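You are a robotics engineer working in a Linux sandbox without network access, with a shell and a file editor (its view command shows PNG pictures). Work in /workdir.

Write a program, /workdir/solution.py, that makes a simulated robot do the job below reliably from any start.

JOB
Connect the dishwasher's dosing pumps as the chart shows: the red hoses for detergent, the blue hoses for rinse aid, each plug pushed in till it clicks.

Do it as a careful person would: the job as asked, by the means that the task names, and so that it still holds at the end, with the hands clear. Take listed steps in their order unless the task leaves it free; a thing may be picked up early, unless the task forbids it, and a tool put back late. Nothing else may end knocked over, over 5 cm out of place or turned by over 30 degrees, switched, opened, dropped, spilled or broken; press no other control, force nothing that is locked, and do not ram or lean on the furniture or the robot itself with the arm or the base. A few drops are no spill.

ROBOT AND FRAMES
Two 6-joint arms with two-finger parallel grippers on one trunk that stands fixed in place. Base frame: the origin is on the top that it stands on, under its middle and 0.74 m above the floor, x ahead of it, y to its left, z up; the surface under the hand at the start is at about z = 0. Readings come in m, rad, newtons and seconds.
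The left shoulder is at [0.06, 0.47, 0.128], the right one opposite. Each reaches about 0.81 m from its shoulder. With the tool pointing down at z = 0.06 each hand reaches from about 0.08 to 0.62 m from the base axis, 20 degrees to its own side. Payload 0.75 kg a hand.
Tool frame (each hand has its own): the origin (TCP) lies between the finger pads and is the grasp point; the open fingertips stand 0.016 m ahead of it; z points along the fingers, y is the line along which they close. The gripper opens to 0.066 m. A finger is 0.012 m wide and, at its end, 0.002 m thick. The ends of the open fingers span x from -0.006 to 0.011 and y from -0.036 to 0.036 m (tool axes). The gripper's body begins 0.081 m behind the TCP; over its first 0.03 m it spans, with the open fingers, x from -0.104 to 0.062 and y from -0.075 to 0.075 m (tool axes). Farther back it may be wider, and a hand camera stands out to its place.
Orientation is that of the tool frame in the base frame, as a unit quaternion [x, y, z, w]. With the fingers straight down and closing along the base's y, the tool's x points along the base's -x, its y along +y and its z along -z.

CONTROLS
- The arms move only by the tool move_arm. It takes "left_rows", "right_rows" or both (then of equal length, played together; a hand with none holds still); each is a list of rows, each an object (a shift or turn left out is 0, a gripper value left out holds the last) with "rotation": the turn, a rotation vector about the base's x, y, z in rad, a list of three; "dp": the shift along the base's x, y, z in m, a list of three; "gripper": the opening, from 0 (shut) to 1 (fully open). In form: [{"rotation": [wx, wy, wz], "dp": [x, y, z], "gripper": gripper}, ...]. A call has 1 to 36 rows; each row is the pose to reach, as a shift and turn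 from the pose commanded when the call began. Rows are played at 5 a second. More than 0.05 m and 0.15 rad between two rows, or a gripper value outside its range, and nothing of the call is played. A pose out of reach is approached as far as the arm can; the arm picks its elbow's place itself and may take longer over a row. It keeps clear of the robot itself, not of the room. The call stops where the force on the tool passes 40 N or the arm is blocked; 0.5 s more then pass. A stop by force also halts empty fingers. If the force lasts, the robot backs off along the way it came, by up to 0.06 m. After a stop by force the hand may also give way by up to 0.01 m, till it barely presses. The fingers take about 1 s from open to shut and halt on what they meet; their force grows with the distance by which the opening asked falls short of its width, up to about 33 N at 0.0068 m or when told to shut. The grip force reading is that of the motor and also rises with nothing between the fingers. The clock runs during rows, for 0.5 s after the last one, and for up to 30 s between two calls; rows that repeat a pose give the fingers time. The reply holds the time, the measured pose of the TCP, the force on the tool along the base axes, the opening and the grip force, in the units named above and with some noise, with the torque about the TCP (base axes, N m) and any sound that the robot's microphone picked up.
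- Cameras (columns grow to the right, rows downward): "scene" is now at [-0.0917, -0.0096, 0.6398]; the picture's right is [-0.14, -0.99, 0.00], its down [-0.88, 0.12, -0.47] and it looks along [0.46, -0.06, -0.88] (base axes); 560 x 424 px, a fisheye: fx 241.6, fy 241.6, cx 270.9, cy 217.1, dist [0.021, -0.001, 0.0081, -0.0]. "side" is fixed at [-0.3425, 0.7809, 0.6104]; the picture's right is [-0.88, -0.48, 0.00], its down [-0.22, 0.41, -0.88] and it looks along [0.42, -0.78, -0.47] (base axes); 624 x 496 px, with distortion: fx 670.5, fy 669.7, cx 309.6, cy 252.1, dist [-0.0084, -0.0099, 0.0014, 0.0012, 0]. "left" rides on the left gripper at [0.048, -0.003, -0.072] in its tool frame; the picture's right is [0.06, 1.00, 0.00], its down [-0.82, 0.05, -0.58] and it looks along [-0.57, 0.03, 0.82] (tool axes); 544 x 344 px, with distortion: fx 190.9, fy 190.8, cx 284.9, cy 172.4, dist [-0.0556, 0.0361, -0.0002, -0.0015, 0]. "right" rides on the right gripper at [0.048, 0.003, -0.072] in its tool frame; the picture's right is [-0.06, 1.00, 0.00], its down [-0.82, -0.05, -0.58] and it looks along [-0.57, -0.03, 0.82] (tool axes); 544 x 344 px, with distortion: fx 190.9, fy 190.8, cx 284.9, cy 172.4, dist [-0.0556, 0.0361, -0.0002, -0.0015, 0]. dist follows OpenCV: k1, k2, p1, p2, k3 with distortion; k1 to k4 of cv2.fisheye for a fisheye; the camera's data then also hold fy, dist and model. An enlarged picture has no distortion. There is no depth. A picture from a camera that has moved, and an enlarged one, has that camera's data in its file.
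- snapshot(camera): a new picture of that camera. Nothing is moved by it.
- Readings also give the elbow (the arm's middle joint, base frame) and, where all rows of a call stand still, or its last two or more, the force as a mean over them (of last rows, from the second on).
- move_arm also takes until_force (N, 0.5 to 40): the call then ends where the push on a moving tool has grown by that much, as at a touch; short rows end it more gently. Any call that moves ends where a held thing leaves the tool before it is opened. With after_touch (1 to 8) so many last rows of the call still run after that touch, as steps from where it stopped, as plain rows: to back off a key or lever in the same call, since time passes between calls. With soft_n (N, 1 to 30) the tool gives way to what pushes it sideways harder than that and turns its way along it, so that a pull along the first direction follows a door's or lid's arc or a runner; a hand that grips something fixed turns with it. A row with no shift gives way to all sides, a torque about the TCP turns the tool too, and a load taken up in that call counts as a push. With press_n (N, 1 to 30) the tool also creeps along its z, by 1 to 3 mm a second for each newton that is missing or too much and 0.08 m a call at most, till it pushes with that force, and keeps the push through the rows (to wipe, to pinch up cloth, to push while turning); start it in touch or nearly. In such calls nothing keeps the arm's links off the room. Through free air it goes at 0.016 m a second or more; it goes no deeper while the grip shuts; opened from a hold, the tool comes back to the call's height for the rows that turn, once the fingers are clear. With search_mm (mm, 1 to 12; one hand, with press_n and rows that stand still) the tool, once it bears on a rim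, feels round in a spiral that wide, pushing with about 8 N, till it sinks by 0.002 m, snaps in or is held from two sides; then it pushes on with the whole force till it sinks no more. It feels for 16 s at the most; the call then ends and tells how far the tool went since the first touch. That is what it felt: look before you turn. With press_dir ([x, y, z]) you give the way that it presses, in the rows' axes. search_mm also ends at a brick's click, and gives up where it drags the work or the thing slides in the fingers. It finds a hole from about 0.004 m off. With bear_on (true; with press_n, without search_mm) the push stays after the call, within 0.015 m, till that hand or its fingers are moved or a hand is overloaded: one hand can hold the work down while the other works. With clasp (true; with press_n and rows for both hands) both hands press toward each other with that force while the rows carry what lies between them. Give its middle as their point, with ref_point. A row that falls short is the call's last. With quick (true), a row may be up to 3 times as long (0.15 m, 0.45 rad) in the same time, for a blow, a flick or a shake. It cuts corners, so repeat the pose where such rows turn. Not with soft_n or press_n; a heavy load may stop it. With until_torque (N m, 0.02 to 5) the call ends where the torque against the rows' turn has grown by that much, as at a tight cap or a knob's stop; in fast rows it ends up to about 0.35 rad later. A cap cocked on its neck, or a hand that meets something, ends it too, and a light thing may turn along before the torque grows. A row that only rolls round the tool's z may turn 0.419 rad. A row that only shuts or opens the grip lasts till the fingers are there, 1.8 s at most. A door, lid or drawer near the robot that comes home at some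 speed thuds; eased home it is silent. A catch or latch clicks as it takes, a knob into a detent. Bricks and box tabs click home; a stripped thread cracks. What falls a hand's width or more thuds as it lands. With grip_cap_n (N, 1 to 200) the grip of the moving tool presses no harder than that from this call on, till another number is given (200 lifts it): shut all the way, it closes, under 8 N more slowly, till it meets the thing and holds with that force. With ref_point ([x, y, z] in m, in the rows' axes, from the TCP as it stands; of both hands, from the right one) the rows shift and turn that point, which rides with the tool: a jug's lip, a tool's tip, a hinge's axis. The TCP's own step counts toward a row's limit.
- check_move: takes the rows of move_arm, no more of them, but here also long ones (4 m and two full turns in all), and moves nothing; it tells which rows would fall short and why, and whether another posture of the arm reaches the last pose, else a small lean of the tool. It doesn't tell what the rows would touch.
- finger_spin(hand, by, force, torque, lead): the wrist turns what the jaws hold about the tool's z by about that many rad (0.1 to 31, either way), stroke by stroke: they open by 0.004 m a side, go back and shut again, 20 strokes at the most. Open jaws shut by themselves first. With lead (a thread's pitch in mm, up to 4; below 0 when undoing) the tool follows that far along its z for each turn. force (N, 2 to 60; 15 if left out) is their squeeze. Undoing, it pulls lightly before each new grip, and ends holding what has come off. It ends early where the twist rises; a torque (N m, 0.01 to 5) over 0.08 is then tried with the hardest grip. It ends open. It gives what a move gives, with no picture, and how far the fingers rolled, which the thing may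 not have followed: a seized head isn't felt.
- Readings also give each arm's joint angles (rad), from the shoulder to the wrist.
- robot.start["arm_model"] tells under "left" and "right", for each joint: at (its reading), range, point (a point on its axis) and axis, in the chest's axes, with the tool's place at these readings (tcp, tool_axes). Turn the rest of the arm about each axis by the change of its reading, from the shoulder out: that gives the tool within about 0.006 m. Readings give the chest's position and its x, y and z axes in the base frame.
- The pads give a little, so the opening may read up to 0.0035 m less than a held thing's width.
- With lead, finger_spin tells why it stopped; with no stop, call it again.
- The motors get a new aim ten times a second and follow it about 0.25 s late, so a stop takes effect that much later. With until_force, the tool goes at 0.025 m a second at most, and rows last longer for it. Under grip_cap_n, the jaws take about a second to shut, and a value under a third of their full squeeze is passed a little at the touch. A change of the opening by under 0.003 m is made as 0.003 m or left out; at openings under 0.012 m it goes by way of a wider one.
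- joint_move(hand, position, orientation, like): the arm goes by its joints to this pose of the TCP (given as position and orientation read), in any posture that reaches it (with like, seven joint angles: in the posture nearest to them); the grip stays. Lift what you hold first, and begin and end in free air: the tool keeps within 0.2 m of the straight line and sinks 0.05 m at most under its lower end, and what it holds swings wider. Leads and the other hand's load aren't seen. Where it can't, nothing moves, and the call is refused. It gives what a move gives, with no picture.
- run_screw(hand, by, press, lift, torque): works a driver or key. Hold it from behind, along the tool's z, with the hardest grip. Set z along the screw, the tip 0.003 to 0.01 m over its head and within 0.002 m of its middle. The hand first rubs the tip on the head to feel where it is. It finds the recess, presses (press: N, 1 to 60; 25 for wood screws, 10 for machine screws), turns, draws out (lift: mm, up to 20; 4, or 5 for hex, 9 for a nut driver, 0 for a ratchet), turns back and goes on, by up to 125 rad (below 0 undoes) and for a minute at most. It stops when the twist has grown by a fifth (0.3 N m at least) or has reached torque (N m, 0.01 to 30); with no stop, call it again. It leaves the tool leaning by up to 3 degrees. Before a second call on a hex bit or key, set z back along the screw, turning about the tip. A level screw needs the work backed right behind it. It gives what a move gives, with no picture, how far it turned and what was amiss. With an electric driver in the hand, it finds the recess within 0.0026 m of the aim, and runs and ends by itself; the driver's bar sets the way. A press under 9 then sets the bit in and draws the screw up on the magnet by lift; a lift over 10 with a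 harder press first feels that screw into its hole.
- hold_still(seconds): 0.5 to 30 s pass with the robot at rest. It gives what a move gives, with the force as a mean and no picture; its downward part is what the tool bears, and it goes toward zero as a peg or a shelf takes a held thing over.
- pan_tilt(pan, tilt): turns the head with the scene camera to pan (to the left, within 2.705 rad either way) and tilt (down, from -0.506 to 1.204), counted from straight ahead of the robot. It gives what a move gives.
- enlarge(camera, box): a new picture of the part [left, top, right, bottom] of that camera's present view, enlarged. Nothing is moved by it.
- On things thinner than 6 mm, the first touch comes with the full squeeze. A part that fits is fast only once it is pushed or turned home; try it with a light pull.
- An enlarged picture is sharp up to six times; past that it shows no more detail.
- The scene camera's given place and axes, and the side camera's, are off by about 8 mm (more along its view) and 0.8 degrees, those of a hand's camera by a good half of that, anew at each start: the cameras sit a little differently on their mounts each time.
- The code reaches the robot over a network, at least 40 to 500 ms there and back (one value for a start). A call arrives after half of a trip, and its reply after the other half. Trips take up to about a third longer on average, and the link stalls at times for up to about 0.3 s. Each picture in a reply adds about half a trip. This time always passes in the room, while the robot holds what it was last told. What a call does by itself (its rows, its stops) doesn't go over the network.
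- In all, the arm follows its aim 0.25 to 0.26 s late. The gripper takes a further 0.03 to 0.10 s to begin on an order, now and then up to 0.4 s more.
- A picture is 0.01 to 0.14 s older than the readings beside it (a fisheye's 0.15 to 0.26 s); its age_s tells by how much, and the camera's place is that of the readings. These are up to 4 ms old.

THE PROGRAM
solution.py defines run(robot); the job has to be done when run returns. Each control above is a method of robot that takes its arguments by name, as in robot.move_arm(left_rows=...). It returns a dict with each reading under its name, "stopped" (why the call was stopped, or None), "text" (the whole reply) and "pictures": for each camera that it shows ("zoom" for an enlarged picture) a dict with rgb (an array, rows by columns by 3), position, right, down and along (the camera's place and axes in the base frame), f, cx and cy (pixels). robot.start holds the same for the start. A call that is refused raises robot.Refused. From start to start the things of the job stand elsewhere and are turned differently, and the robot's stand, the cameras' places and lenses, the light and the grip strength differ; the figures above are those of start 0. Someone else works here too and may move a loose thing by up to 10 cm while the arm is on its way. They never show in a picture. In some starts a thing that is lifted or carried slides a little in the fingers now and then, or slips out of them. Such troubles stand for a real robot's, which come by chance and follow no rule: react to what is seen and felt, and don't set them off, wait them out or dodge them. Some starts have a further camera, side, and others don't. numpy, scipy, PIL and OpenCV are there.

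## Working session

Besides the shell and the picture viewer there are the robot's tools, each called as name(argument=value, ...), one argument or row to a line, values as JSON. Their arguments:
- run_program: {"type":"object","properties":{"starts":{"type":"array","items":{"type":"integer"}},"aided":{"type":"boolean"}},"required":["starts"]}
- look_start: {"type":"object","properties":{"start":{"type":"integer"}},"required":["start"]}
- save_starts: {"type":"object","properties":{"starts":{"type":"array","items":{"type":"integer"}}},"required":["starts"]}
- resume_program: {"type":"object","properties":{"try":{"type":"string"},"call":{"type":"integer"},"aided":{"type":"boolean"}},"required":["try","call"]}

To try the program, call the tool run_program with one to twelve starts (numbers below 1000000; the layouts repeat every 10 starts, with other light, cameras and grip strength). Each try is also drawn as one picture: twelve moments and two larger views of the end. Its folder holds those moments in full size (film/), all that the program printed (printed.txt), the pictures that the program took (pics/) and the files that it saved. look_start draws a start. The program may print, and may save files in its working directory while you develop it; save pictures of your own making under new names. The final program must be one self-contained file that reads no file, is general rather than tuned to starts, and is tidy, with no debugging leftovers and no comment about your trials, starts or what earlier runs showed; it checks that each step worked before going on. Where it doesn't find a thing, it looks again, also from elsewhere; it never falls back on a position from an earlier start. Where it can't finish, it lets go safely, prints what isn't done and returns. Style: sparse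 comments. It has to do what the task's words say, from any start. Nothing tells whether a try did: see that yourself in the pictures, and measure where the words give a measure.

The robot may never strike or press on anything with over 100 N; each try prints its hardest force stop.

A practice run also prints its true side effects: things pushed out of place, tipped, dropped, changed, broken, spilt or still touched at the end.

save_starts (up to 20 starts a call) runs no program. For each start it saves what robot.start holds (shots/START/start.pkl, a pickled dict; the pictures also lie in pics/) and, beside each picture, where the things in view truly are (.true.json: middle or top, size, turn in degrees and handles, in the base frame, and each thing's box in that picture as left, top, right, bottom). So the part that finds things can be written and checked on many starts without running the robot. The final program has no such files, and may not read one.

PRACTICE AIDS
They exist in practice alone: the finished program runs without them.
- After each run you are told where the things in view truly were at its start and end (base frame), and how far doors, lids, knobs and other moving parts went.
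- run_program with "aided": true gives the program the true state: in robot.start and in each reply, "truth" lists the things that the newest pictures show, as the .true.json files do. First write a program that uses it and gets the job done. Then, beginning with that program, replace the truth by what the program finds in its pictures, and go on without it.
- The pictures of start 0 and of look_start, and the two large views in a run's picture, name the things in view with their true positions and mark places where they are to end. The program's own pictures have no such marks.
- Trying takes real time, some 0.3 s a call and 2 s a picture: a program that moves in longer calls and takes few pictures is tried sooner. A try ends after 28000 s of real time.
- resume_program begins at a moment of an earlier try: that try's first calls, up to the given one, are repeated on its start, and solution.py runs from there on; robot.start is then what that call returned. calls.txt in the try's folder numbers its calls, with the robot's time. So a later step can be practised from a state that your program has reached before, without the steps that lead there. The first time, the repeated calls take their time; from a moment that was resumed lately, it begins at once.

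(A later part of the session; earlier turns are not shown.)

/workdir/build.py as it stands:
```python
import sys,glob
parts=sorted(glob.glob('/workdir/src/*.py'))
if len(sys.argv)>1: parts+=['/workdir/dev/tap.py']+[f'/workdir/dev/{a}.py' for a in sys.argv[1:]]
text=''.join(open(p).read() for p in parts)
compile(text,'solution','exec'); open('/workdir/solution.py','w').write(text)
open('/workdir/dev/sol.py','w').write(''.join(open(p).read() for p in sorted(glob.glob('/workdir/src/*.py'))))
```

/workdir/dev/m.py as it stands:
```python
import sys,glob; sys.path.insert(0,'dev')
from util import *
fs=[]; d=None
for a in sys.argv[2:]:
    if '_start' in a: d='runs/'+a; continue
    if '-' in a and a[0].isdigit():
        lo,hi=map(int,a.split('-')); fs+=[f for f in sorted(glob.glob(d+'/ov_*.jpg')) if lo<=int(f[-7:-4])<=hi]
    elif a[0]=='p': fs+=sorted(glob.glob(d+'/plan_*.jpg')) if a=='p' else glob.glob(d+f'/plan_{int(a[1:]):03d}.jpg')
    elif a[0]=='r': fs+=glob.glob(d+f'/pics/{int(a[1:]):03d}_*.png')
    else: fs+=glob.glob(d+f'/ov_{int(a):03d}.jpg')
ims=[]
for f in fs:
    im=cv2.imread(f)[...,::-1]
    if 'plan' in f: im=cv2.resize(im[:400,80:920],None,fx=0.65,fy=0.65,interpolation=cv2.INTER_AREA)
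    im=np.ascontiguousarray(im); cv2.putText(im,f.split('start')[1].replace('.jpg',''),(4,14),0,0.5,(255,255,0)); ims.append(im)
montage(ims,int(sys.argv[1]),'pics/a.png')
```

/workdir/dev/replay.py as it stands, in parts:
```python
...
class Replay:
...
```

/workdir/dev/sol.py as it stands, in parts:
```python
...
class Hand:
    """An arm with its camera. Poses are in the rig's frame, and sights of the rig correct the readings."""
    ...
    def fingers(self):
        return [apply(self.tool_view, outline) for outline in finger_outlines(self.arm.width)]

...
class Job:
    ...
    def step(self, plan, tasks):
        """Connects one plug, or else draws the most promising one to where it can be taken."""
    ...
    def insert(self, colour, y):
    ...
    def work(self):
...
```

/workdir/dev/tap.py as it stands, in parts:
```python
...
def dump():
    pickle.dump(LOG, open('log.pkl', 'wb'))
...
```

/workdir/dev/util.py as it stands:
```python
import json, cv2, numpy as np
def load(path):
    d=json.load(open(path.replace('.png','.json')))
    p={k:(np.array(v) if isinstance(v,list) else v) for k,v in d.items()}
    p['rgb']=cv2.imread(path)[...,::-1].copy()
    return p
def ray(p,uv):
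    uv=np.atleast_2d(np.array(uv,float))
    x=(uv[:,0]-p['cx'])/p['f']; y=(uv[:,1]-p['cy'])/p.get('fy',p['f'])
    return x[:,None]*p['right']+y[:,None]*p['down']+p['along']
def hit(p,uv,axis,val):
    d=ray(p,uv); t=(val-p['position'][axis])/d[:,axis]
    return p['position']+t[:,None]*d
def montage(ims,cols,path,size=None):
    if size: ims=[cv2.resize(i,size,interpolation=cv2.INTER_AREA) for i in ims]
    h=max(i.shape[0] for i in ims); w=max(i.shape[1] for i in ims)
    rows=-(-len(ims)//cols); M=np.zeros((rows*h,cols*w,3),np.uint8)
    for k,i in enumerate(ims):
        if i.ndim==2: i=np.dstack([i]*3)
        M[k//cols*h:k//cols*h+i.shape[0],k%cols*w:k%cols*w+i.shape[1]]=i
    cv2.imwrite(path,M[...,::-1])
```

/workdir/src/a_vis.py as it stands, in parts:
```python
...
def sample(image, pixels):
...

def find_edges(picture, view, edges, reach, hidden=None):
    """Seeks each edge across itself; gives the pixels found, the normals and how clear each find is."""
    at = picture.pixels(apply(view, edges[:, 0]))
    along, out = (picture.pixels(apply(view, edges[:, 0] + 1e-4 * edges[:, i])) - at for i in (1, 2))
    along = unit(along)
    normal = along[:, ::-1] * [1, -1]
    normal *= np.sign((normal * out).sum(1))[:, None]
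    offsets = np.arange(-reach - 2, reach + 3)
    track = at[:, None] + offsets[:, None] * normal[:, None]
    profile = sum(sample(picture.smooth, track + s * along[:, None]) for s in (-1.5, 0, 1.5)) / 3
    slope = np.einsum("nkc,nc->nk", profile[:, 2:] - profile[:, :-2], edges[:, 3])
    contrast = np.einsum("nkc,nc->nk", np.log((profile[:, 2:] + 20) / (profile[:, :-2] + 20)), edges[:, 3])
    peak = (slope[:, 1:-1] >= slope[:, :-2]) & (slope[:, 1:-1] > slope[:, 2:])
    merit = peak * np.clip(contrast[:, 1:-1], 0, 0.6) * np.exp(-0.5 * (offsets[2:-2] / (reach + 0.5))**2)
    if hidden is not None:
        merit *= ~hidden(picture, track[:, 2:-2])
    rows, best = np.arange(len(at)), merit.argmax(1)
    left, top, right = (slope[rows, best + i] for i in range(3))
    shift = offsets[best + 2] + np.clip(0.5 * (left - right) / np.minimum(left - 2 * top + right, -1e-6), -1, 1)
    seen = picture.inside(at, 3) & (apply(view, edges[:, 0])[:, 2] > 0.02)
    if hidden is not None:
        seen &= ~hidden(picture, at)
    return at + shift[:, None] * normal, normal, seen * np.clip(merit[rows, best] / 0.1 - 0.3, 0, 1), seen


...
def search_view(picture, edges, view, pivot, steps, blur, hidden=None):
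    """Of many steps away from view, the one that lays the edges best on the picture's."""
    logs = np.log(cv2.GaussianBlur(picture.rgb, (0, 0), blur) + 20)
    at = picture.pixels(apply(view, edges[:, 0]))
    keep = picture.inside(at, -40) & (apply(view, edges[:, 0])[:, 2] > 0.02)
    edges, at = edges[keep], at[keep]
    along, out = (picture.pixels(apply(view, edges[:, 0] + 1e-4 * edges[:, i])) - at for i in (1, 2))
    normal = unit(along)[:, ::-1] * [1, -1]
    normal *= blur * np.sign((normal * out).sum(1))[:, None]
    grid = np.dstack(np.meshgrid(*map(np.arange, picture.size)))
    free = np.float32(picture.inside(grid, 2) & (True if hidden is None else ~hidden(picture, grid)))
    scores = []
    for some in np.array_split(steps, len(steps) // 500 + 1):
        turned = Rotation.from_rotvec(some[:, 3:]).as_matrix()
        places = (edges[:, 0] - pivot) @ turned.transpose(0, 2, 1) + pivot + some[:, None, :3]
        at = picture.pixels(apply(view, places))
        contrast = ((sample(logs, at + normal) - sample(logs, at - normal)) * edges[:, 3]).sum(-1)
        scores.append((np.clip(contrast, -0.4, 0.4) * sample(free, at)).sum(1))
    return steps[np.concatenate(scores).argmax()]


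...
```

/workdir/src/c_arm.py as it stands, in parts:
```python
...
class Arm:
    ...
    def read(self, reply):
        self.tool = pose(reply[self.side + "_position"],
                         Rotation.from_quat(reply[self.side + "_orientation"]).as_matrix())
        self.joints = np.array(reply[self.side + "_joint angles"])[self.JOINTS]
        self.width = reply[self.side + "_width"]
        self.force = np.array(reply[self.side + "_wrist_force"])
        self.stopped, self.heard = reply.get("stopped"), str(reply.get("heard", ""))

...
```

```bash
cd /workdir && cat > dev/lg.sh <<'E'
#!/bin/bash
# lg.sh RUN FROM TO
awk -v a=$2 -v b=$3 '{n=substr($1,2)+0; if(n>=a&&n<=b)print}' runs/$1/dbg.txt | grep -vE "plugs |trace " | sed -E 's/ sd \[[^]]*\]\[[^]]*\]//; s/ +/ /g; s/go (right|left) //; s/\[ /[/g; s/ True *$//' | cut -c1-${4:-170}
E
chmod +x dev/lg.sh; dev/lg.sh 020_start5 65 104; echo; dev/lg.sh 020_start0 149 172; echo; dev/lg.sh 020_start9 1 52
```

```text
[65] TASKS [(-3.0, 0.0, 'r', '[-29. 283.]', 0.33), (0.2, 0.0, 'r', '[-45. 13.]', 0.03), (0.22, 0.0, 'r', '[-39. 85.]', 0.145), (0.25, 0.0, 'b', '[-48. -35.]', -0.03), (0.
[66] reaches True [-38.5 281. 19.2][-15. 
[68] [-38.5 281. 49.2] miss [1. -0.1 0.3] F [3. -4.1 -6.4]
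[69] plug [-32.9 282.1 9.4][-0.9 1.3 9.8]truth [0.267, 0.302, 0.008] 11.0 90 (share 0.66 n 88)
[71] [-42.2 280.7 27.5] miss [-0.1 -1.8 -0.2] F [-3.4 8.4 2.7]
[72] plug [-33.5 281.8 8.4][-1. 1.4 9.5]truth [0.267, 0.302, 0.008] 11.0 90 (share 0.64 n 86)
[74] [-42.8 280.5 20.4] miss [-0.3 0. -1.1] F [-3.2 -0.9 -8.9]
[76] plug [-34.2 281. 8.4][-1.2 1.9 9.2]truth [0.267, 0.301, 0.008] 11.0 90 (share 0.49 n 34)
[76] grip True 0.014 [0.6 -0. 0.5][-0.2 -0. -0.1] 0.49
[76] PICK True [-29. 283. 7.4][0. 0. 12.] 0.33
[77] [-78.2 272.3 23.1] miss [1.2 0.1 -2. ] F [4.6 -3.5 -1.1] True tip [-43.6 -52.3 -31.3]
[78] reaches True [-57.3 330. 52. ][-0. 
[79] [-57.3 330. 52. ] miss [-1.9 -1.6 2.9] F [-3. -1.8 7. ] True tip [-25. -1.8 3.5]
[80] plug None (share 0.34 n 24)
[80] plug None (share 0.35 n 25)
[80] grip False 0.014 [0.6 -0. 0.5][-0.2 -0. -0.1] 0.35
[80] INSERT False
[80] SPOT [-70. 298.2 0. ]
[81] [-80.3 298.2 29.7] miss [1.5 -0.3 -0.2] F [-0.4 -1. 6.4] True tip [-44.4 -32.1 -21.7]
[82] [-80.3 298.2 21.7] miss [-0.6 0.5 -0.7] F [-2.5 -2.8 5.9] True tip [-46.6 -31.4 -30.4]
[84] [-95.3 298.8 51.2] miss [2.2 0.1 0.8] F [2.9 -1.1 -11.2]
[85] [-118.4 447.4 300. ] miss [-2.8 -1.9 -0.4] F [-5.2 -1.4 -10.7]
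[87] TASKS [(-3.0, 0.0, 'r', '[-52. 310.]', 0.33), (0.2, 0.0, 'r', '[-45. 13.]', 0.03), (0.23, 0.0, 'r', '[-39. 85.]', 0.145), (0.25, 0.0, 'b', '[-48. -35.]', -0.03), (0.
[88] reaches True [-60.4 305.1 19.2][-37. 
[89] [-60.4 305.1 49.2] miss [2.7 1.2 2. ] F [0.7 -1. 6.7]
[90] plug [-53.4 307.3 8.9][-1. 1.2 25.8]truth [0.244, 0.327, 0.008] 27.0 90 (share 0.61 n 82)
[92] [-62. 303.3 26.9] miss [-0. -0. -0.5] F [-0.3 0.9 -9.5]
[93] plug [-53.9 307.1 7.6][-1.2 0.8 25.6]truth [0.244, 0.327, 0.008] 27.0 90 (share 0.61 n 81)
[94] [-62.5 303.2 19.6] miss [-0.6 -0.7 0.3] F [1.6 -1.4 6.2]
[96] plug [-55.1 307.2 7.6][-1.5 0.9 25.6]truth [0.244, 0.327, 0.008] 27.0 90 (share 0.61 n 41)
[96] grip True 0.0138 [0.6 0.1 -0.2][-0.4 0.1 0.1] 0.61
[96] PICK True [-52. 310. 7.4][0. 0. 30.] 0.33
[97] reaches True [-57.3 329.9 52.7][0. 
[98] [-57.3 329.9 52.7] miss [-0.7 1.3 0.6] F [-1.1 -1.2 7.5] True tip [-23.7 1.3 1.1]
[99] plug None (share 0.37 n 25)
[99] plug None (share 0.35 n 24)
[99] grip False 0.0138 [0.6 0.1 -0.2][-0.4 0.1 0.1] 0.35
[99] INSERT False
[99] SPOT [-70. 291.2 0. ]
[100] [-80.3 291.1 30.4] miss [1. 0.7 1. ] F [0.3 -0.8 7. ] True tip [-45. -37.7 -20.4]
[101] [-80.3 291.1 22.4] miss [-0.8 -0. 0.8] F [-1.7 -1.9 7.2] True tip [-46.9 -39. -28.9]
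[103] [-95.8 291.6 52.7] miss [1.8 -0. -0.9] F [2.1 -1. -10.6]
[104] [-118.4 447.4 300. ] miss [1.1 -2.3 0.2] F [-5.4 -1.7 -11.7]

[149] TASKS [(-3.0, 0.0, 'r', '[-82. 340.]', 0.33), (0.55, 0.0, 'b', '[-88. -380.]', -0.33), (0.55, 0.0, 'b', '[-57. -315.]', -0.145), (0.92, 0.0, 'b', '[-53. -22.]', -0.
[150] reaches False [-89.2 333.5 19.2][-52. hort: row 4, 5 (row 4: the arm would meet the robot's body; short by 0.011 m and 0.0 rad; no clear posture reaches the last po
[151] reaches False [-88.3 334.3 19.3][-53. hort: row 4, 5 (row 4: the arm would meet the robot's body; short by 0.011 m and 0.0 rad; no clear posture reaches the last po
[152] reaches False [-90.8 332.1 18.9][-50. hort: row 4, 5 (row 4: the arm would meet the robot's body; short by 0.006 m and 0.0 rad; no clear posture reaches the last po
[152] SPOT [-70. 280. 0.]
[153] reaches True [-117.5 307. 17.6][- 
[154] [-117.5 307. 47.6] miss [-0.6 2. -2.2] F [1.4 -2. 6.5]
[155] [-117.5 307. 17.6] miss [0.4 0. 1.9] F [-2.6 -2.5 15.9]
[156] DRAW [-82. 340. 7.4][0. 0. 42.] 0.0175
[158] [-130. 300.3 49.5] miss [-0.1 2.4 -1.3] F [1.9 1.3 -10.6]
[159] [-102.9 447.3 300. ] miss [-0.5 -2.1 2.1] F [-5.2 -2.3 -12. ]
[161] TASKS [(-3.0, 0.0, 'r', '[-85. 344.]', 0.33), (0.55, 0.0, 'b', '[-88. -380.]', -0.33), (0.55, 0.0, 'b', '[-57. -315.]', -0.145), (0.92, 0.0, 'b', '[-53. -22.]', -0.
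[162] reaches False [-92.2 337.5 19.2][-52. hort: row 4, 5 (row 4: the arm would meet the robot's body; short by 0.016 m and 0.0 rad; no clear posture reaches the last po
[163] reaches False [-91.3 338.3 19.3][-53. hort: row 4, 5 (row 4: the arm would meet the robot's body; short by 0.015 m and 0.0 rad; no clear posture reaches the last po
[164] reaches False [-93.8 336.1 18.9][-50. hort: row 4, 5 (row 4: the arm would meet the robot's body; short by 0.01 m and 0.0 rad; no clear posture reaches the last pos
[164] SPOT [-70. 284. 0.]
[165] reaches True [-124.2 309.6 17.6][- 
[166] [-124.2 309.6 47.6] miss [-1. 1.6 1. ] F [-0.2 -3. 7.6]
[167] [-124.2 309.6 17.6] miss [0. -0.6 1.7] F [-5.3 -2.3 21.2]
[168] DRAW [-85. 344. 7.4][0. 0. 42.] 0.0205
[170] [-134.1 300.2 50.1] miss [-3.9 3.1 -2.2] F [1.2 1.4 -11.5]
[171] [-102.9 447.3 300. ] miss [-0.3 -1.2 2.5] F [-4.6 -2.4 -12. ]

[1] [200. 470.1 300. ] miss [-0.7 0.5 4.6] F [5.7 -2.7 7.1]
[2] [200. -469.9 300. ] miss [-0.3 -1.3 8.4] F [7.8 1.6 9.3]
[8] fingers True (share 0.82 n 170)
[10] fingers True (share 0.64 n 125)
[11] [-110. 172. 118.] miss [-1.2 2.6 -2.5] F [-0.2 10.3 0.7]
[13] rig True [3.1 12.7 -2.8 -1.3 41. 20.3] (share 0.67 n 402) 
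[14] [-60. 172. 78.] miss [0.7 0.4 -1.3] F [-4. 10.2 1.8]
[16] rig True [4.3 13. -2.3 -4. 38.3 22.4] (share 0.72 n 366) 
[17] [-106.4 442.3 300. ] miss [-1.6 -1.5 4.6] F [0.1 -2.5 -9.5]
[18] [-110. -172. 118.] miss [-0.8 -4.7 -5.6] F [0.4 -13.4 -0.6]
[20] rig True [-0.6 17.1 12.2 19.1 -72.7 27. ] (share 0.63 n 562) 
[21] [-60. -172. 78.] miss [0.4 0.7 1.5] F [-1.6 1.4 5.5]
[23] rig True [-0.8 16.5 10.9 3.4 -66.9 34.9] (share 0.69 n 373) 
[24] [-102.8 -497.7 300. ] miss [-3.2 5. 4.7] F [-5.6 2.9 -12.4]
[26] TASKS [(0.06, 0.0, 'b', '[-112. -211.]', -0.145), (0.06, 0.0, 'b', '[-109. -283.]', -0.33), (0.34, 0.0, 'r', '[-83. 120.]', 0.03), (0.34, 0.0, 'r', '[-63. 189.]', 0.
[27] reaches True [-121.7 -211. 19.2][
[29] [-121.7 -211. 49.2] miss [0.3 -1.3 -1.3] F [-0.2 -5.3 -2.8]
[30] plug [-112.5 -212.2 8.4][-0.4 -1. 1.2]truth [0.187, -0.19, 0.007] 2.0 90 (share 0.54 n 72)
[32] [-122.4 -212.3 26. ] miss [0. 0.8 0.8] F [-1.2 6.2 3.6]
[33] plug [-111.4 -213. 9. ][-0.5 -1.1 1.1]truth [0.187, -0.19, 0.007] 2.0 90 (share 0.47 n 61)
[36] [-121.3 -213.1 20.6] miss [0.4 0.1 4. ] F [-0.9 -6.2 0.4] False stopped in row 2 (right hand): the force on the tool passed its limit at 44 N (the readings are from 
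[36] PICK False [-112. -211. 7.4][0. 0. 0.] -0.145
[38] [-135.8 -213.2 54.7] miss [-0.5 -2. -3.5] F [1.4 -1.7 -11.6]
[39] [-102.8 -497.7 300. ] miss [-0.9 4.3 4.4] F [-6. 4.2 -12.3]
[41] TASKS [(0.06, 0.0, 'b', '[-109. -283.]', -0.33), (0.34, 0.0, 'r', '[-83. 120.]', 0.03), (0.34, 0.0, 'r', '[-63. 189.]', 0.145), (0.39, 0.0, 'b', '[-44. -99.]', -0.19
[42] reaches True [-118.7 -283. 19.2][
[43] [-118.7 -283. 49.2] miss [1.8 -0.8 2.2] F [1. 1.8 8.7]
[44] plug [-111.1 -284.4 8.1][-0.4 -1.2 1.1]truth [0.189, -0.262, 0.007] 2.0 90 (share 0.61 n 81)
[45] [-121. -284.5 25.7] miss [0.8 -0.5 -1. ] F [-0.4 0.5 12.4]
[46] plug [-108.2 -285.2 8.8][-0.4 -0.3 0.8]truth [0.189, -0.262, 0.007] 2.0 90 (share 0.62 n 79)
[47] [-118. -285.2 20.6] miss [-2.1 0.6 4.1] F [-4. -1.9 4.5] False stopped in row 2 (right hand): the force on the tool passed its limit at 40 N (the readings are from a
[47] PICK False [-109. -283. 7.4][0. 0. 0.] -0.33
[49] [-134.7 -285. 55. ] miss [-0.3 -0.1 -2.5] F [2.3 -0.3 -12.2]
[50] [-102.8 -497.7 300. ] miss [-0. 2.4 1.7] F [-5.9 3.2 -11.9]
[52] TASKS [(0.34, 0.0, 'r', '[-83. 120.]', 0.03), (0.34, 0.0, 'r', '[-63. 189.]', 0.145), (0.39, 0.0, 'b', '[-44. -99.]', -0.199), (0.39, 0.0, 'b', '[-61. -29.]', -0.03)
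```

```bash
cd /workdir && python3 dev/m.py 4 020_start5 69 76 80 96 020_start0 246-252 020_start9 10 30 33 46 143-148
```

```text
(no output)
```

View /workdir/pics/a.png

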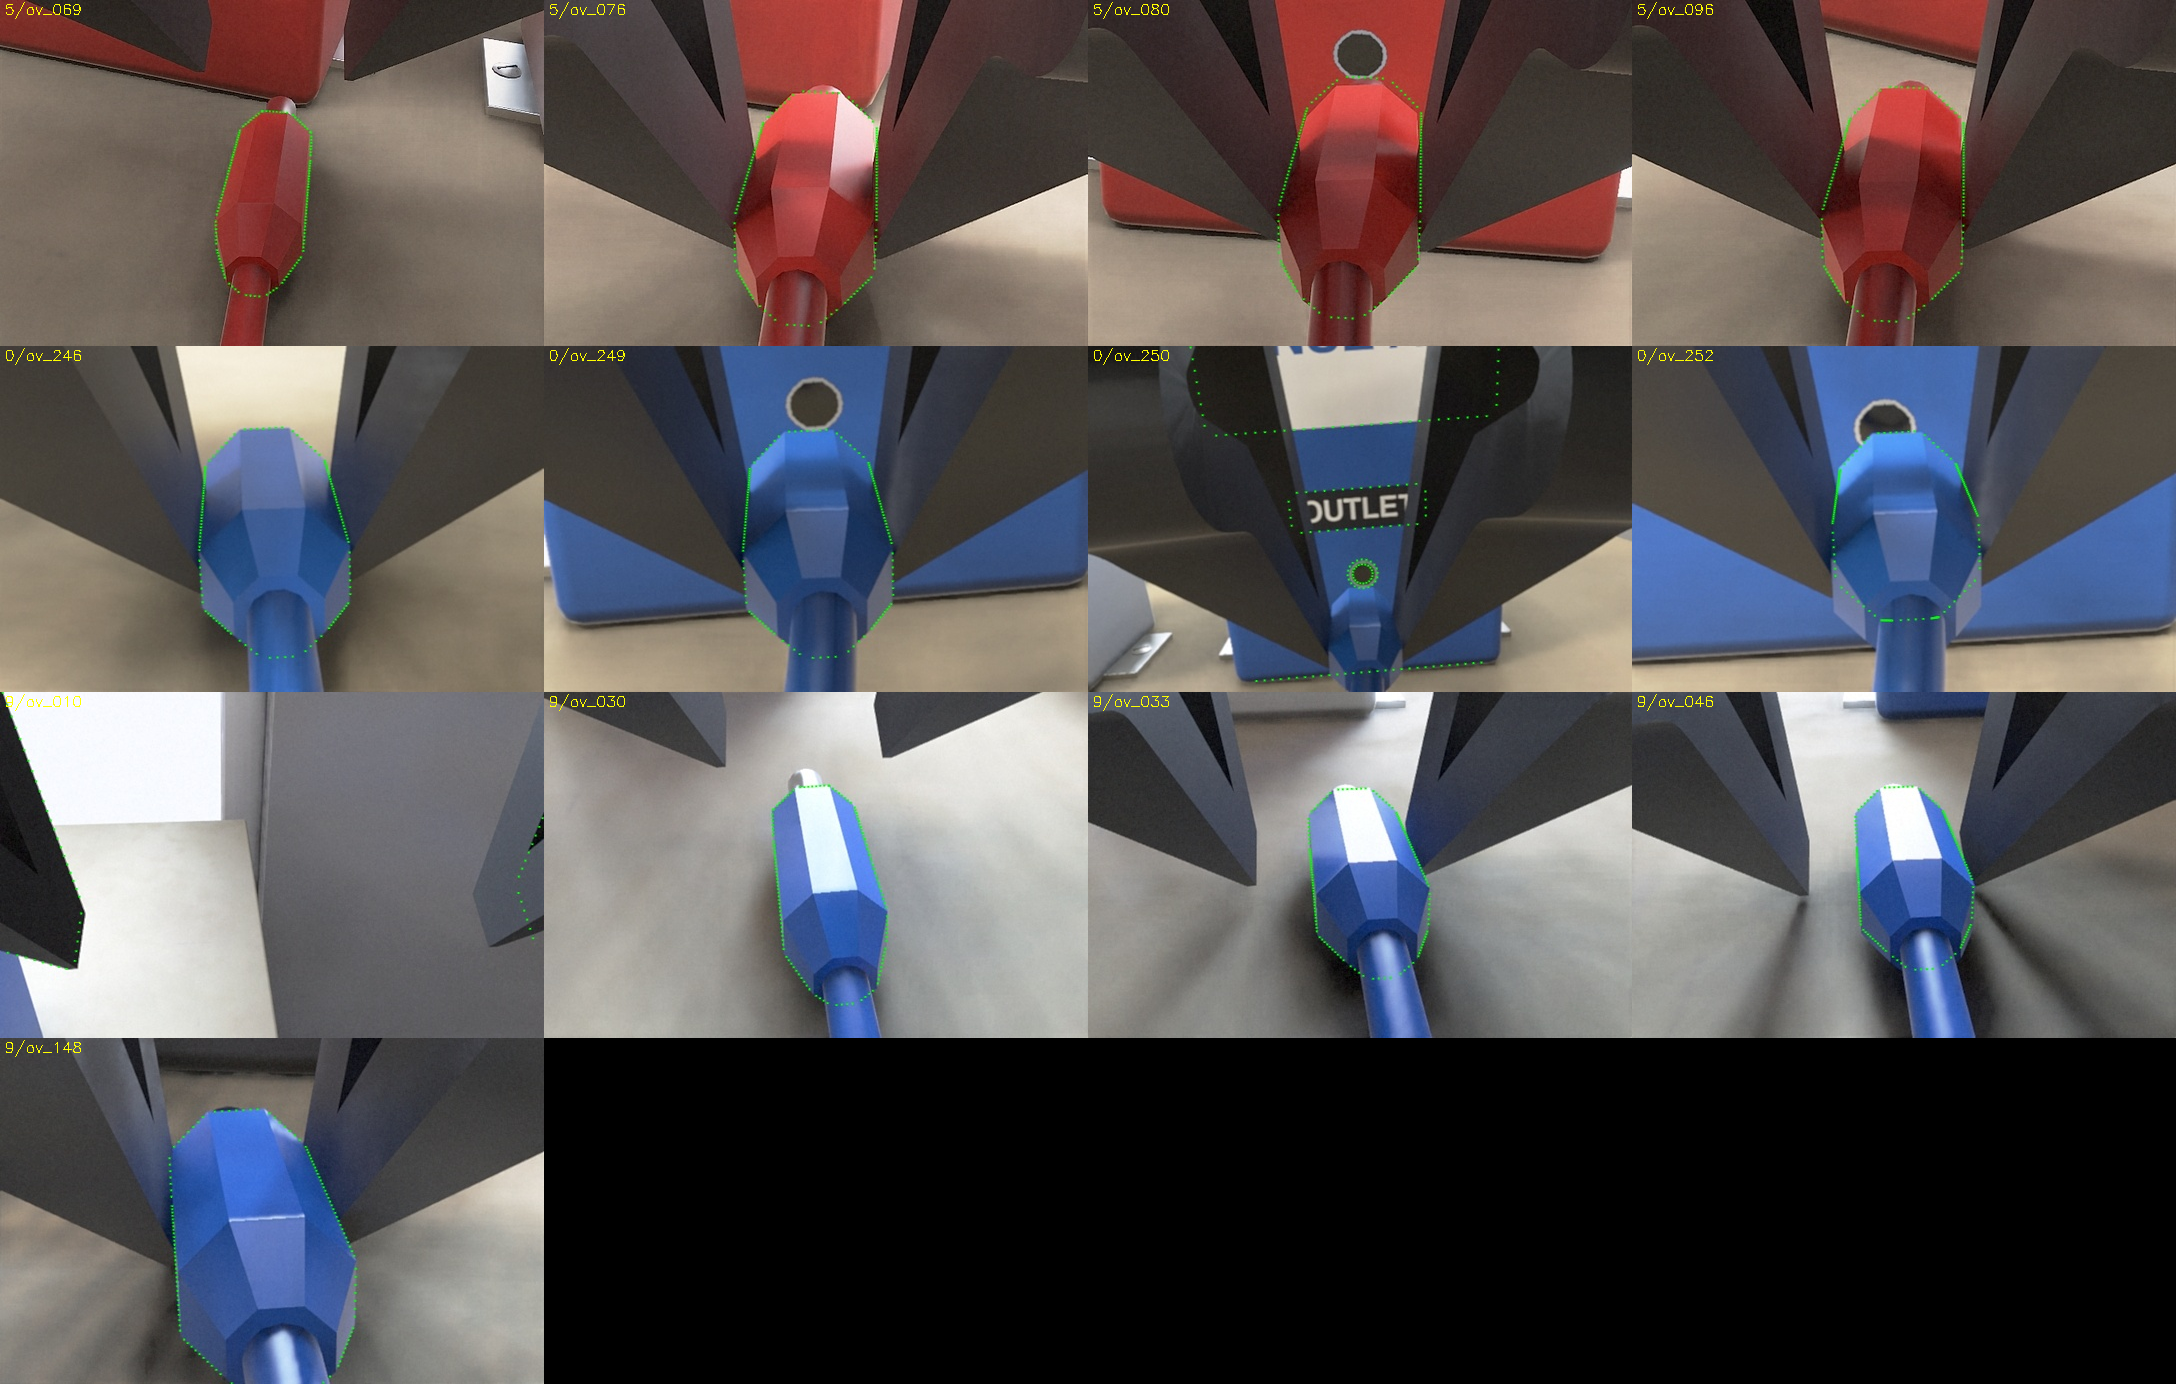

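```bash
cd /workdir && cat > dev/st.py <<'E'
import sys,re,glob,numpy as np
np.set_printoptions(precision=1,suppress=True,linewidth=200)
f=lambda s:np.array(s.split(),float)
for d in sorted(sum((glob.glob(f'runs/{a}_start*') for a in sys.argv[1:]),[])):
    rows=[]; port=None
    for l in open(d+'/dbg.txt'):
        if ' PICK ' in l: port=l.split()[-1]
        m=re.search(r'press (\d+) \[(.*?)\] T\[(.*?)\] (\S+) (\S+) E\[(.*?)\] \[(.*?)\] (\w*)',l)
        if m: rows.append((int(m[1]),f(m[2]),f(m[3]),float(m[4]),float(m[5]),f(m[6]),f(m[7]),m[8]))
        if ' PUSH ' in l and rows:
            E=np.array([r[5] for r in rows if r[2][0]<9] or [[0,0,0]]); sn=[r for r in rows if r[7]=='snap']
            print(d[-6:],port.rjust(6),l.split()[-1][0],'n',len(rows),'E',E.mean(0),'maxF',max(r[0] for r in rows),int(min(r[6][0] for r in rows)),'pitch',[int(r[4]) for r in rows if r[2][0]>4][:7],'end',rows[-1][1],rows[-1][2][0]); rows=[]
E
python3 dev/st.py 020; dev/lg.sh 020_start6 224 248 150 | grep -v "plug \["
```

```text
start0   0.03 T n 12 E [1.  0.  1.5] maxF 18 -17 pitch [1, 0, 0, 0, 0, 0] end [14.9  0.4  1.7] 14.0
start0  0.145 T n 13 E [ 0.5 -0.3  1.4] maxF 14 -17 pitch [1, 1, 1, 1, 1, 2, 1] end [14.8 -0.2  0.9] 14.0
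start0  0.199 T n 14 E [ 0.9 -0.   2.2] maxF 28 -34 pitch [1, 1, 2, 2, 3, 3, 3] end [14.9  0.3  1.2] 14.0
start0 -0.145 T n 13 E [ 0.1 -0.1  0.5] maxF 16 -18 pitch [0, 0, 0, 0, 0, 0, 0] end [13.8 -0.2  0.4] 14.0
start0 -0.199 T n 13 E [ 0.4 -0.4  0.3] maxF 22 -22 pitch [1, 0, 0, 0, 0, 0, -1] end [14.7 -0.7  0.6] 14.0
start0  -0.03 T n 13 E [ 0.6 -0.3  0.4] maxF 16 -18 pitch [0, 0, 0, 0, 0, 0] end [14.2 -0.4  0.4] 14.0
start5  0.199 T n 13 E [ 1.2  0.6 -0.3] maxF 16 -21 pitch [0, 0, 0, 0, 0, 0, 0] end [15.   0.8 -0.2] 14.0
start5   0.03 T n 13 E [0.6 0.4 0.3] maxF 14 -21 pitch [0, 0, 0, 0, 0, 0, 0] end [14.3  0.8  0.4] 14.0
start5  0.145 T n 13 E [-0.1  0.3  1.1] maxF 18 -16 pitch [1, 1, 1, 1, 1, 1] end [14.   0.8  0.8] 14.0
start5  -0.03 T n 12 E [0.1 0.3 0.7] maxF 16 -20 pitch [-1, 0, 0, 0, 0, 0, 0] end [14.1 -0.5  0.5] 14.0
start5 -0.199 T n 13 E [ 2.4 -0.5  0.6] maxF 12 -20 pitch [0, 1, 0, 0, 0, 0, 0] end [16.2 -0.5  0.6] 14.0
start5 -0.145 T n 11 E [0.6 0.1 0.8] maxF 14 -18 pitch [1, 1, 1, 1, 1, 1] end [14.6 -0.3  0.9] 14.0
start6  -0.03 T n 11 E [ 0.3 -0.4  0.6] maxF 18 -21 pitch [1, 0, 0, 0, 0] end [13.7  0.1  0.4] 14.0
start6 -0.199 T n 12 E [-0.5 -0.6  1. ] maxF 16 -18 pitch [1, 1, 1, 1, 1, 1, 1] end [13.3 -0.1  0.9] 14.0
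start6   0.03 T n 12 E [-0.8  0.2  1.2] maxF 18 -18 pitch [0, 0, 0, 0, -1, -1] end [13.3  0.7  1.7] 14.0
start6  0.145 T n 13 E [1.1 0.4 0.8] maxF 16 -18 pitch [0, 0, 0, 0, 0, 0, 0] end [15.1  0.6  0.8] 14.0
start6  0.199 F n 13 E [0.6 0.9 1.4] maxF 28 -33 pitch [3, 3, 3, 4, 4, 4, 4] end [10.4  1.1  0.2] 10.0
start6  0.199 T n 13 E [1.1 0.4 2.2] maxF 24 -30 pitch [2, 2, 2, 3, 3, 3, 3] end [15.4  1.3  1.7] 14.0
start6 -0.145 T n 14 E [-0.7  0.1  1.3] maxF 22 -17 pitch [1, 1, 1, 1, 1, 1, 0] end [13.   0.1  1.4] 14.0
start9   0.03 T n 15 E [ 1.4 -0.4  1.1] maxF 22 -23 pitch [2, 2, 2, 2, 2, 2, 2] end [15.3 -0.3  0.1] 14.0
start9  0.145 T n 13 E [ 0.2 -0.1  1.3] maxF 18 -18 pitch [1, 0, 1, 1, 1, 1, 0] end [14.2 -0.   1.5] 14.0
start9  0.199 F n 14 E [1.2 0.8 1.8] maxF 26 -30 pitch [1, 1, 1, 2, 2, 3, 3] end [11.2  0.3  0.2] 10.0
start9  0.199 T n 14 E [2.1 0.8 1.7] maxF 24 -28 pitch [2, 2, 2, 2, 2, 2, 2] end [16.   0.7  1.3] 14.0
[224] grip True 0.0135 [-0.2 0.1 0.7][0.3 0.1 -0.3] 0.85
[225] rig True [10.3 5.6 -0.8 28.9 49.1 26.4] (share 0.89 n 34) tip [-12.5 -0.2 -0.1]
[227] [-35.5 198.9 51.8] miss [0.3 -0.5 0.2] F [-0.9 -6.9 0.4] True tip [-1.7 -0.9 1. ]
[228] press 0 [0.9 0.9 0.8] T[1. 0. -1.] 0 1 E[-0.1 0.9 1.8] [-3.3 9.4 1.8] 
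[229] press 0 [2.4 0.3 1.1] T[2. 0. -1.] 1 1 E[0.4 0.2 2.1] [-6.1 11.8 4.4] 
[230] press 0 [2.5 0.2 0.7] T[2. -1. -1.] 1 2 E[0.5 1. 1.8] [-12.8 12.8 7.8] 
[231] press 2 [2.5 0. -0. ] T[2. -1. -1.] 1 3 E[0.5 1. 1.1] [-12.9 4. 8.8] 
[232] press 4 [4.8 0. 0.2] T[4. -1. -1.] 0 3 E[0.8 1. 1.3] [-11.1 4.2 7.1] 
[233] press 4 [7.8 0.1 0.3] T[7. -1. -1.] 1 3 E[0.8 0.9 1.4] [-12.2 10.6 6.4] 
[234] press 4 [7.7 0.2 0.2] T[7. -1. -1.] 1 3 E[0.7 1. 1.3] [-15.6 -5.1 6.5] 
[235] press 8 [7.8 0.3 0.1] T[7. -1. -1.] 1 3 E[0.8 1. 1.2] [-17.9 -6.7 6.3] 
[236] press 12 [8. 0.3 -0.1] T[7. -1. -1.] 0 4 E[1. 1.1 1. ] [-19.6 9.2 2.4] 
[237] press 16 [8.5 0.5 -0. ] T[8. -1. -1.] 0 4 E[0.5 1.4 1.1] [-25.5 10.1 4.9] 
[238] press 20 [9.2 0.6 0.1] T[9. 0. -1.] 0 4 E[0.2 0.6 1.2] [-25.8 -0.4 -4.5] 
[239] press 24 [9.9 0.6 -0. ] T[9. 0. -1.] 0 4 E[0.9 0.4 1.1] [-32.4 11.4 2.1] 
[240] press 28 [10.4 1.1 0.2] T[10. 0. -1.] 0 4 E[0.4 0.9 1.3] [-33. -3.4 -4.1] 
[240] PUSH False
[243] [-46.5 198.9 51.8] miss [-0.3 0.1 -0.2] F [-0.2 -9.4 -4.7] True tip [-13.3 0.1 0.5]
[244] grip True 0.0135 [-0.6 0.1 1.1][0.2 -1.9 -0.3] 0.90
[245] rig True [10.6 5.4 -0.8 29.5 49.1 26.5] (share 0.91 n 33) tip [-13.1 0.1 1.4]
[248] [-34.7 198.9 51.7] miss [-0.6 -0.3 -0.1] F [2.1 -7.2 -2.6] True tip [-2.6 -0.3 0.5]
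```

```bash
cd /workdir && cp dev/sol.py dev/sol020.py && cat > dev/x1.py <<'E'
import sys,pickle; sys.path.insert(0,'dev')
import sol020 as sol; from sol020 import *; from replay import Replay
for s in sys.argv[1:]:
    r=Replay(f'runs/020_start{s}'); D=[]
    f0=getattr(Hand,'_fp',Hand.find_plug); Hand._fp=f0
    def fp(h,pic,c,guess,spread,search):
        out=f0(h,pic,c,guess,spread,search)
        D.append(dict(kind='plug',s=s,i=r.i,file=r.pics[r.i],colour=c,view=h.view,guess=guess,spread=spread,search=search,fingers=h.fingers(),out=out,held=h.held,tool_view=h.tool_view,width=h.arm.width,truth=r.last['truth'],pose=h.pose)); return out
    Hand.find_plug=fp
    f1=getattr(Hand,'_fr',Hand.find_rig); Hand._fr=f1
    def fr(h,pics,around,doubt):
        d=dict(kind='rig',s=s,i=r.i,file=r.pics[r.i],around=around,doubt=doubt,view=h.view,held=h.held,tool_view=h.tool_view,width=h.arm.width,truth=r.last['truth'],pose=h.pose,side=h.side)
        out=f1(h,pics,around,doubt); D.append(dict(d,out=out,after=h.pose)); return out
    Hand.find_rig=fr
    try: Job(r).work()
    except Exception as e: print(s,'ended',r.i,repr(e)[:100])
    pickle.dump(D,open(f'dev/d020_{s}.pkl','wb')); print(s,len(D))
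E
(OMP_NUM_THREADS=1 python3 dev/x1.py 0 5 & OMP_NUM_THREADS=1 python3 dev/x1.py 6 9; wait)
```

```text
6 126
9 86
0 87
5 101
```

```bash
cd /workdir && cat dev/bundle.py && python3 - <<'E'
p='/workdir/src/a_vis.py'; s=open(p).read()
s=s.replace('''    slope = np.einsum("nkc,nc->nk", profile[:, 2:] - profile[:, :-2], edges[:, 3])
    contrast = np.einsum("nkc,nc->nk", np.log((profile[:, 2:] + 20) / (profile[:, :-2] + 20)), edges[:, 3])
''','''    slope = change_along(profile[:, 2:] - profile[:, :-2], edges[:, None, 3])
    contrast = change_along(np.log((profile[:, 2:] + 20) / (profile[:, :-2] + 20)), edges[:, None, 3])
''')
s=s.replace('''((sample(logs, at + normal) - sample(logs, at - normal)) * edges[:, 3]).sum(-1)''','''change_along(sample(logs, at + normal) - sample(logs, at - normal), edges[:, 3])''')
s=s.replace('''def find_edges(''','''def change_along(change, step):
    """How much of a change of colour goes the way of a step; a step of nothing stands for any way."""
    return np.where(step.any(-1), (change * step).sum(-1), np.linalg.norm(change, axis=-1))


def find_edges(''')
open(p,'w').write(s)
E
python3 build.py dbg; python3 - <<'E'
import sys,pickle; sys.path.insert(0,'/workdir/dev')
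import os; os.chdir('/workdir')
from util import *
D=[d for s in (5,6,0) for d in pickle.load(open(f'dev/d020_{s}.pkl','rb')) if d['kind']=='plug' and d['held'] is not None]
ims=[cv2.resize(load(D[k]['file'])['rgb'][::-1,::-1][40:344,150:400],None,fx=2,fy=2,interpolation=cv2.INTER_CUBIC) for k in (1,4,25,52)]
montage(ims,4,'pics/a.png')
E
```

```text
from vis import *
def bundle(groups,model,P,free,reaches,hidden=None,psig=0.005,verbose=True):
    """groups: dicts with shots [(picture,arg)], view, pivot, spread, step, optional hidden. model(P,arg,view)->edges of constant count."""
    P=dict(P); P00=dict(P); n=len(free)
    for reach in reaches:
        H=np.eye(n)/psig**2; g=np.array([P[k]-P00[k] for k in free])/psig**2; back=[]; tot=0; sq=0
        for G in groups:
            st=G['step']; Js=[];Jp=[];ms=[];ws=[]
            for pic,arg in G['shots']:
                now=G['view']@nudge(st,G['pivot']); E=model(P,arg,now); span=max(2,int(reach*pic.focal[0]))
                found,normal,clear,seen=find_edges(pic,now,E,span,G.get('hidden'))
                sc=max(0.6,span/4)
                f=lambda E,v: ((pic.pixels(apply(v,E[seen,0]))-found[seen])*normal[seen]).sum(1)/sc
                m=f(E,now); ms.append(m); ws.append(0.3*clear[seen]/(1+m**2/2)**2)
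                Js.append(np.column_stack([(f(E,G['view']@nudge(st+d,G['pivot']))-m)/1e-5 for d in 1e-5*np.eye(6)]))
                Jp.append(np.column_stack([(f(model({**P,k:P[k]+1e-6},arg,now),now)-m)/1e-6 for k in free]) if n else np.zeros((len(m),0)))
            m,w,Js,Jp=map(np.concatenate,(ms,ws,Js,Jp)); pr=np.diag(1/np.square(G['spread']))
            A=Js.T*w@Js+pr; B=Js.T*w@Jp; b=Js.T*w@m+pr@st; Ai=np.linalg.inv(A)
            H+=Jp.T*w@Jp-B.T@Ai@B; g+=Jp.T*w@m-B.T@Ai@b; back.append((Ai,B,b)); tot+=w.sum()/0.3; sq+=(w*m*m).sum()/0.3; G['score']=(w.sum()/0.3,len(w)); G['sd']=np.sqrt(np.diag(Ai))
        d=-np.linalg.solve(H,g) if n else np.zeros(0)
        for k,x in zip(free,d): P[k]+=x
        for G,(Ai,B,b) in zip(groups,back): G['step']=G['step']-Ai@(b+B@d)
        if verbose: print(reach,round(tot),round(np.sqrt(sq/tot),3))
    if n and verbose: print({k:(round(float(P[k])*1000,2),round(float(s)*1000,2)) for k,s in zip(free,np.sqrt(np.diag(np.linalg.inv(H))))})
    return P
def seg(a,b,outward,step,count):
    return line_edges(a,b,outward,step,np.linalg.norm(np.subtract(b,a))/(count+0.5))
```

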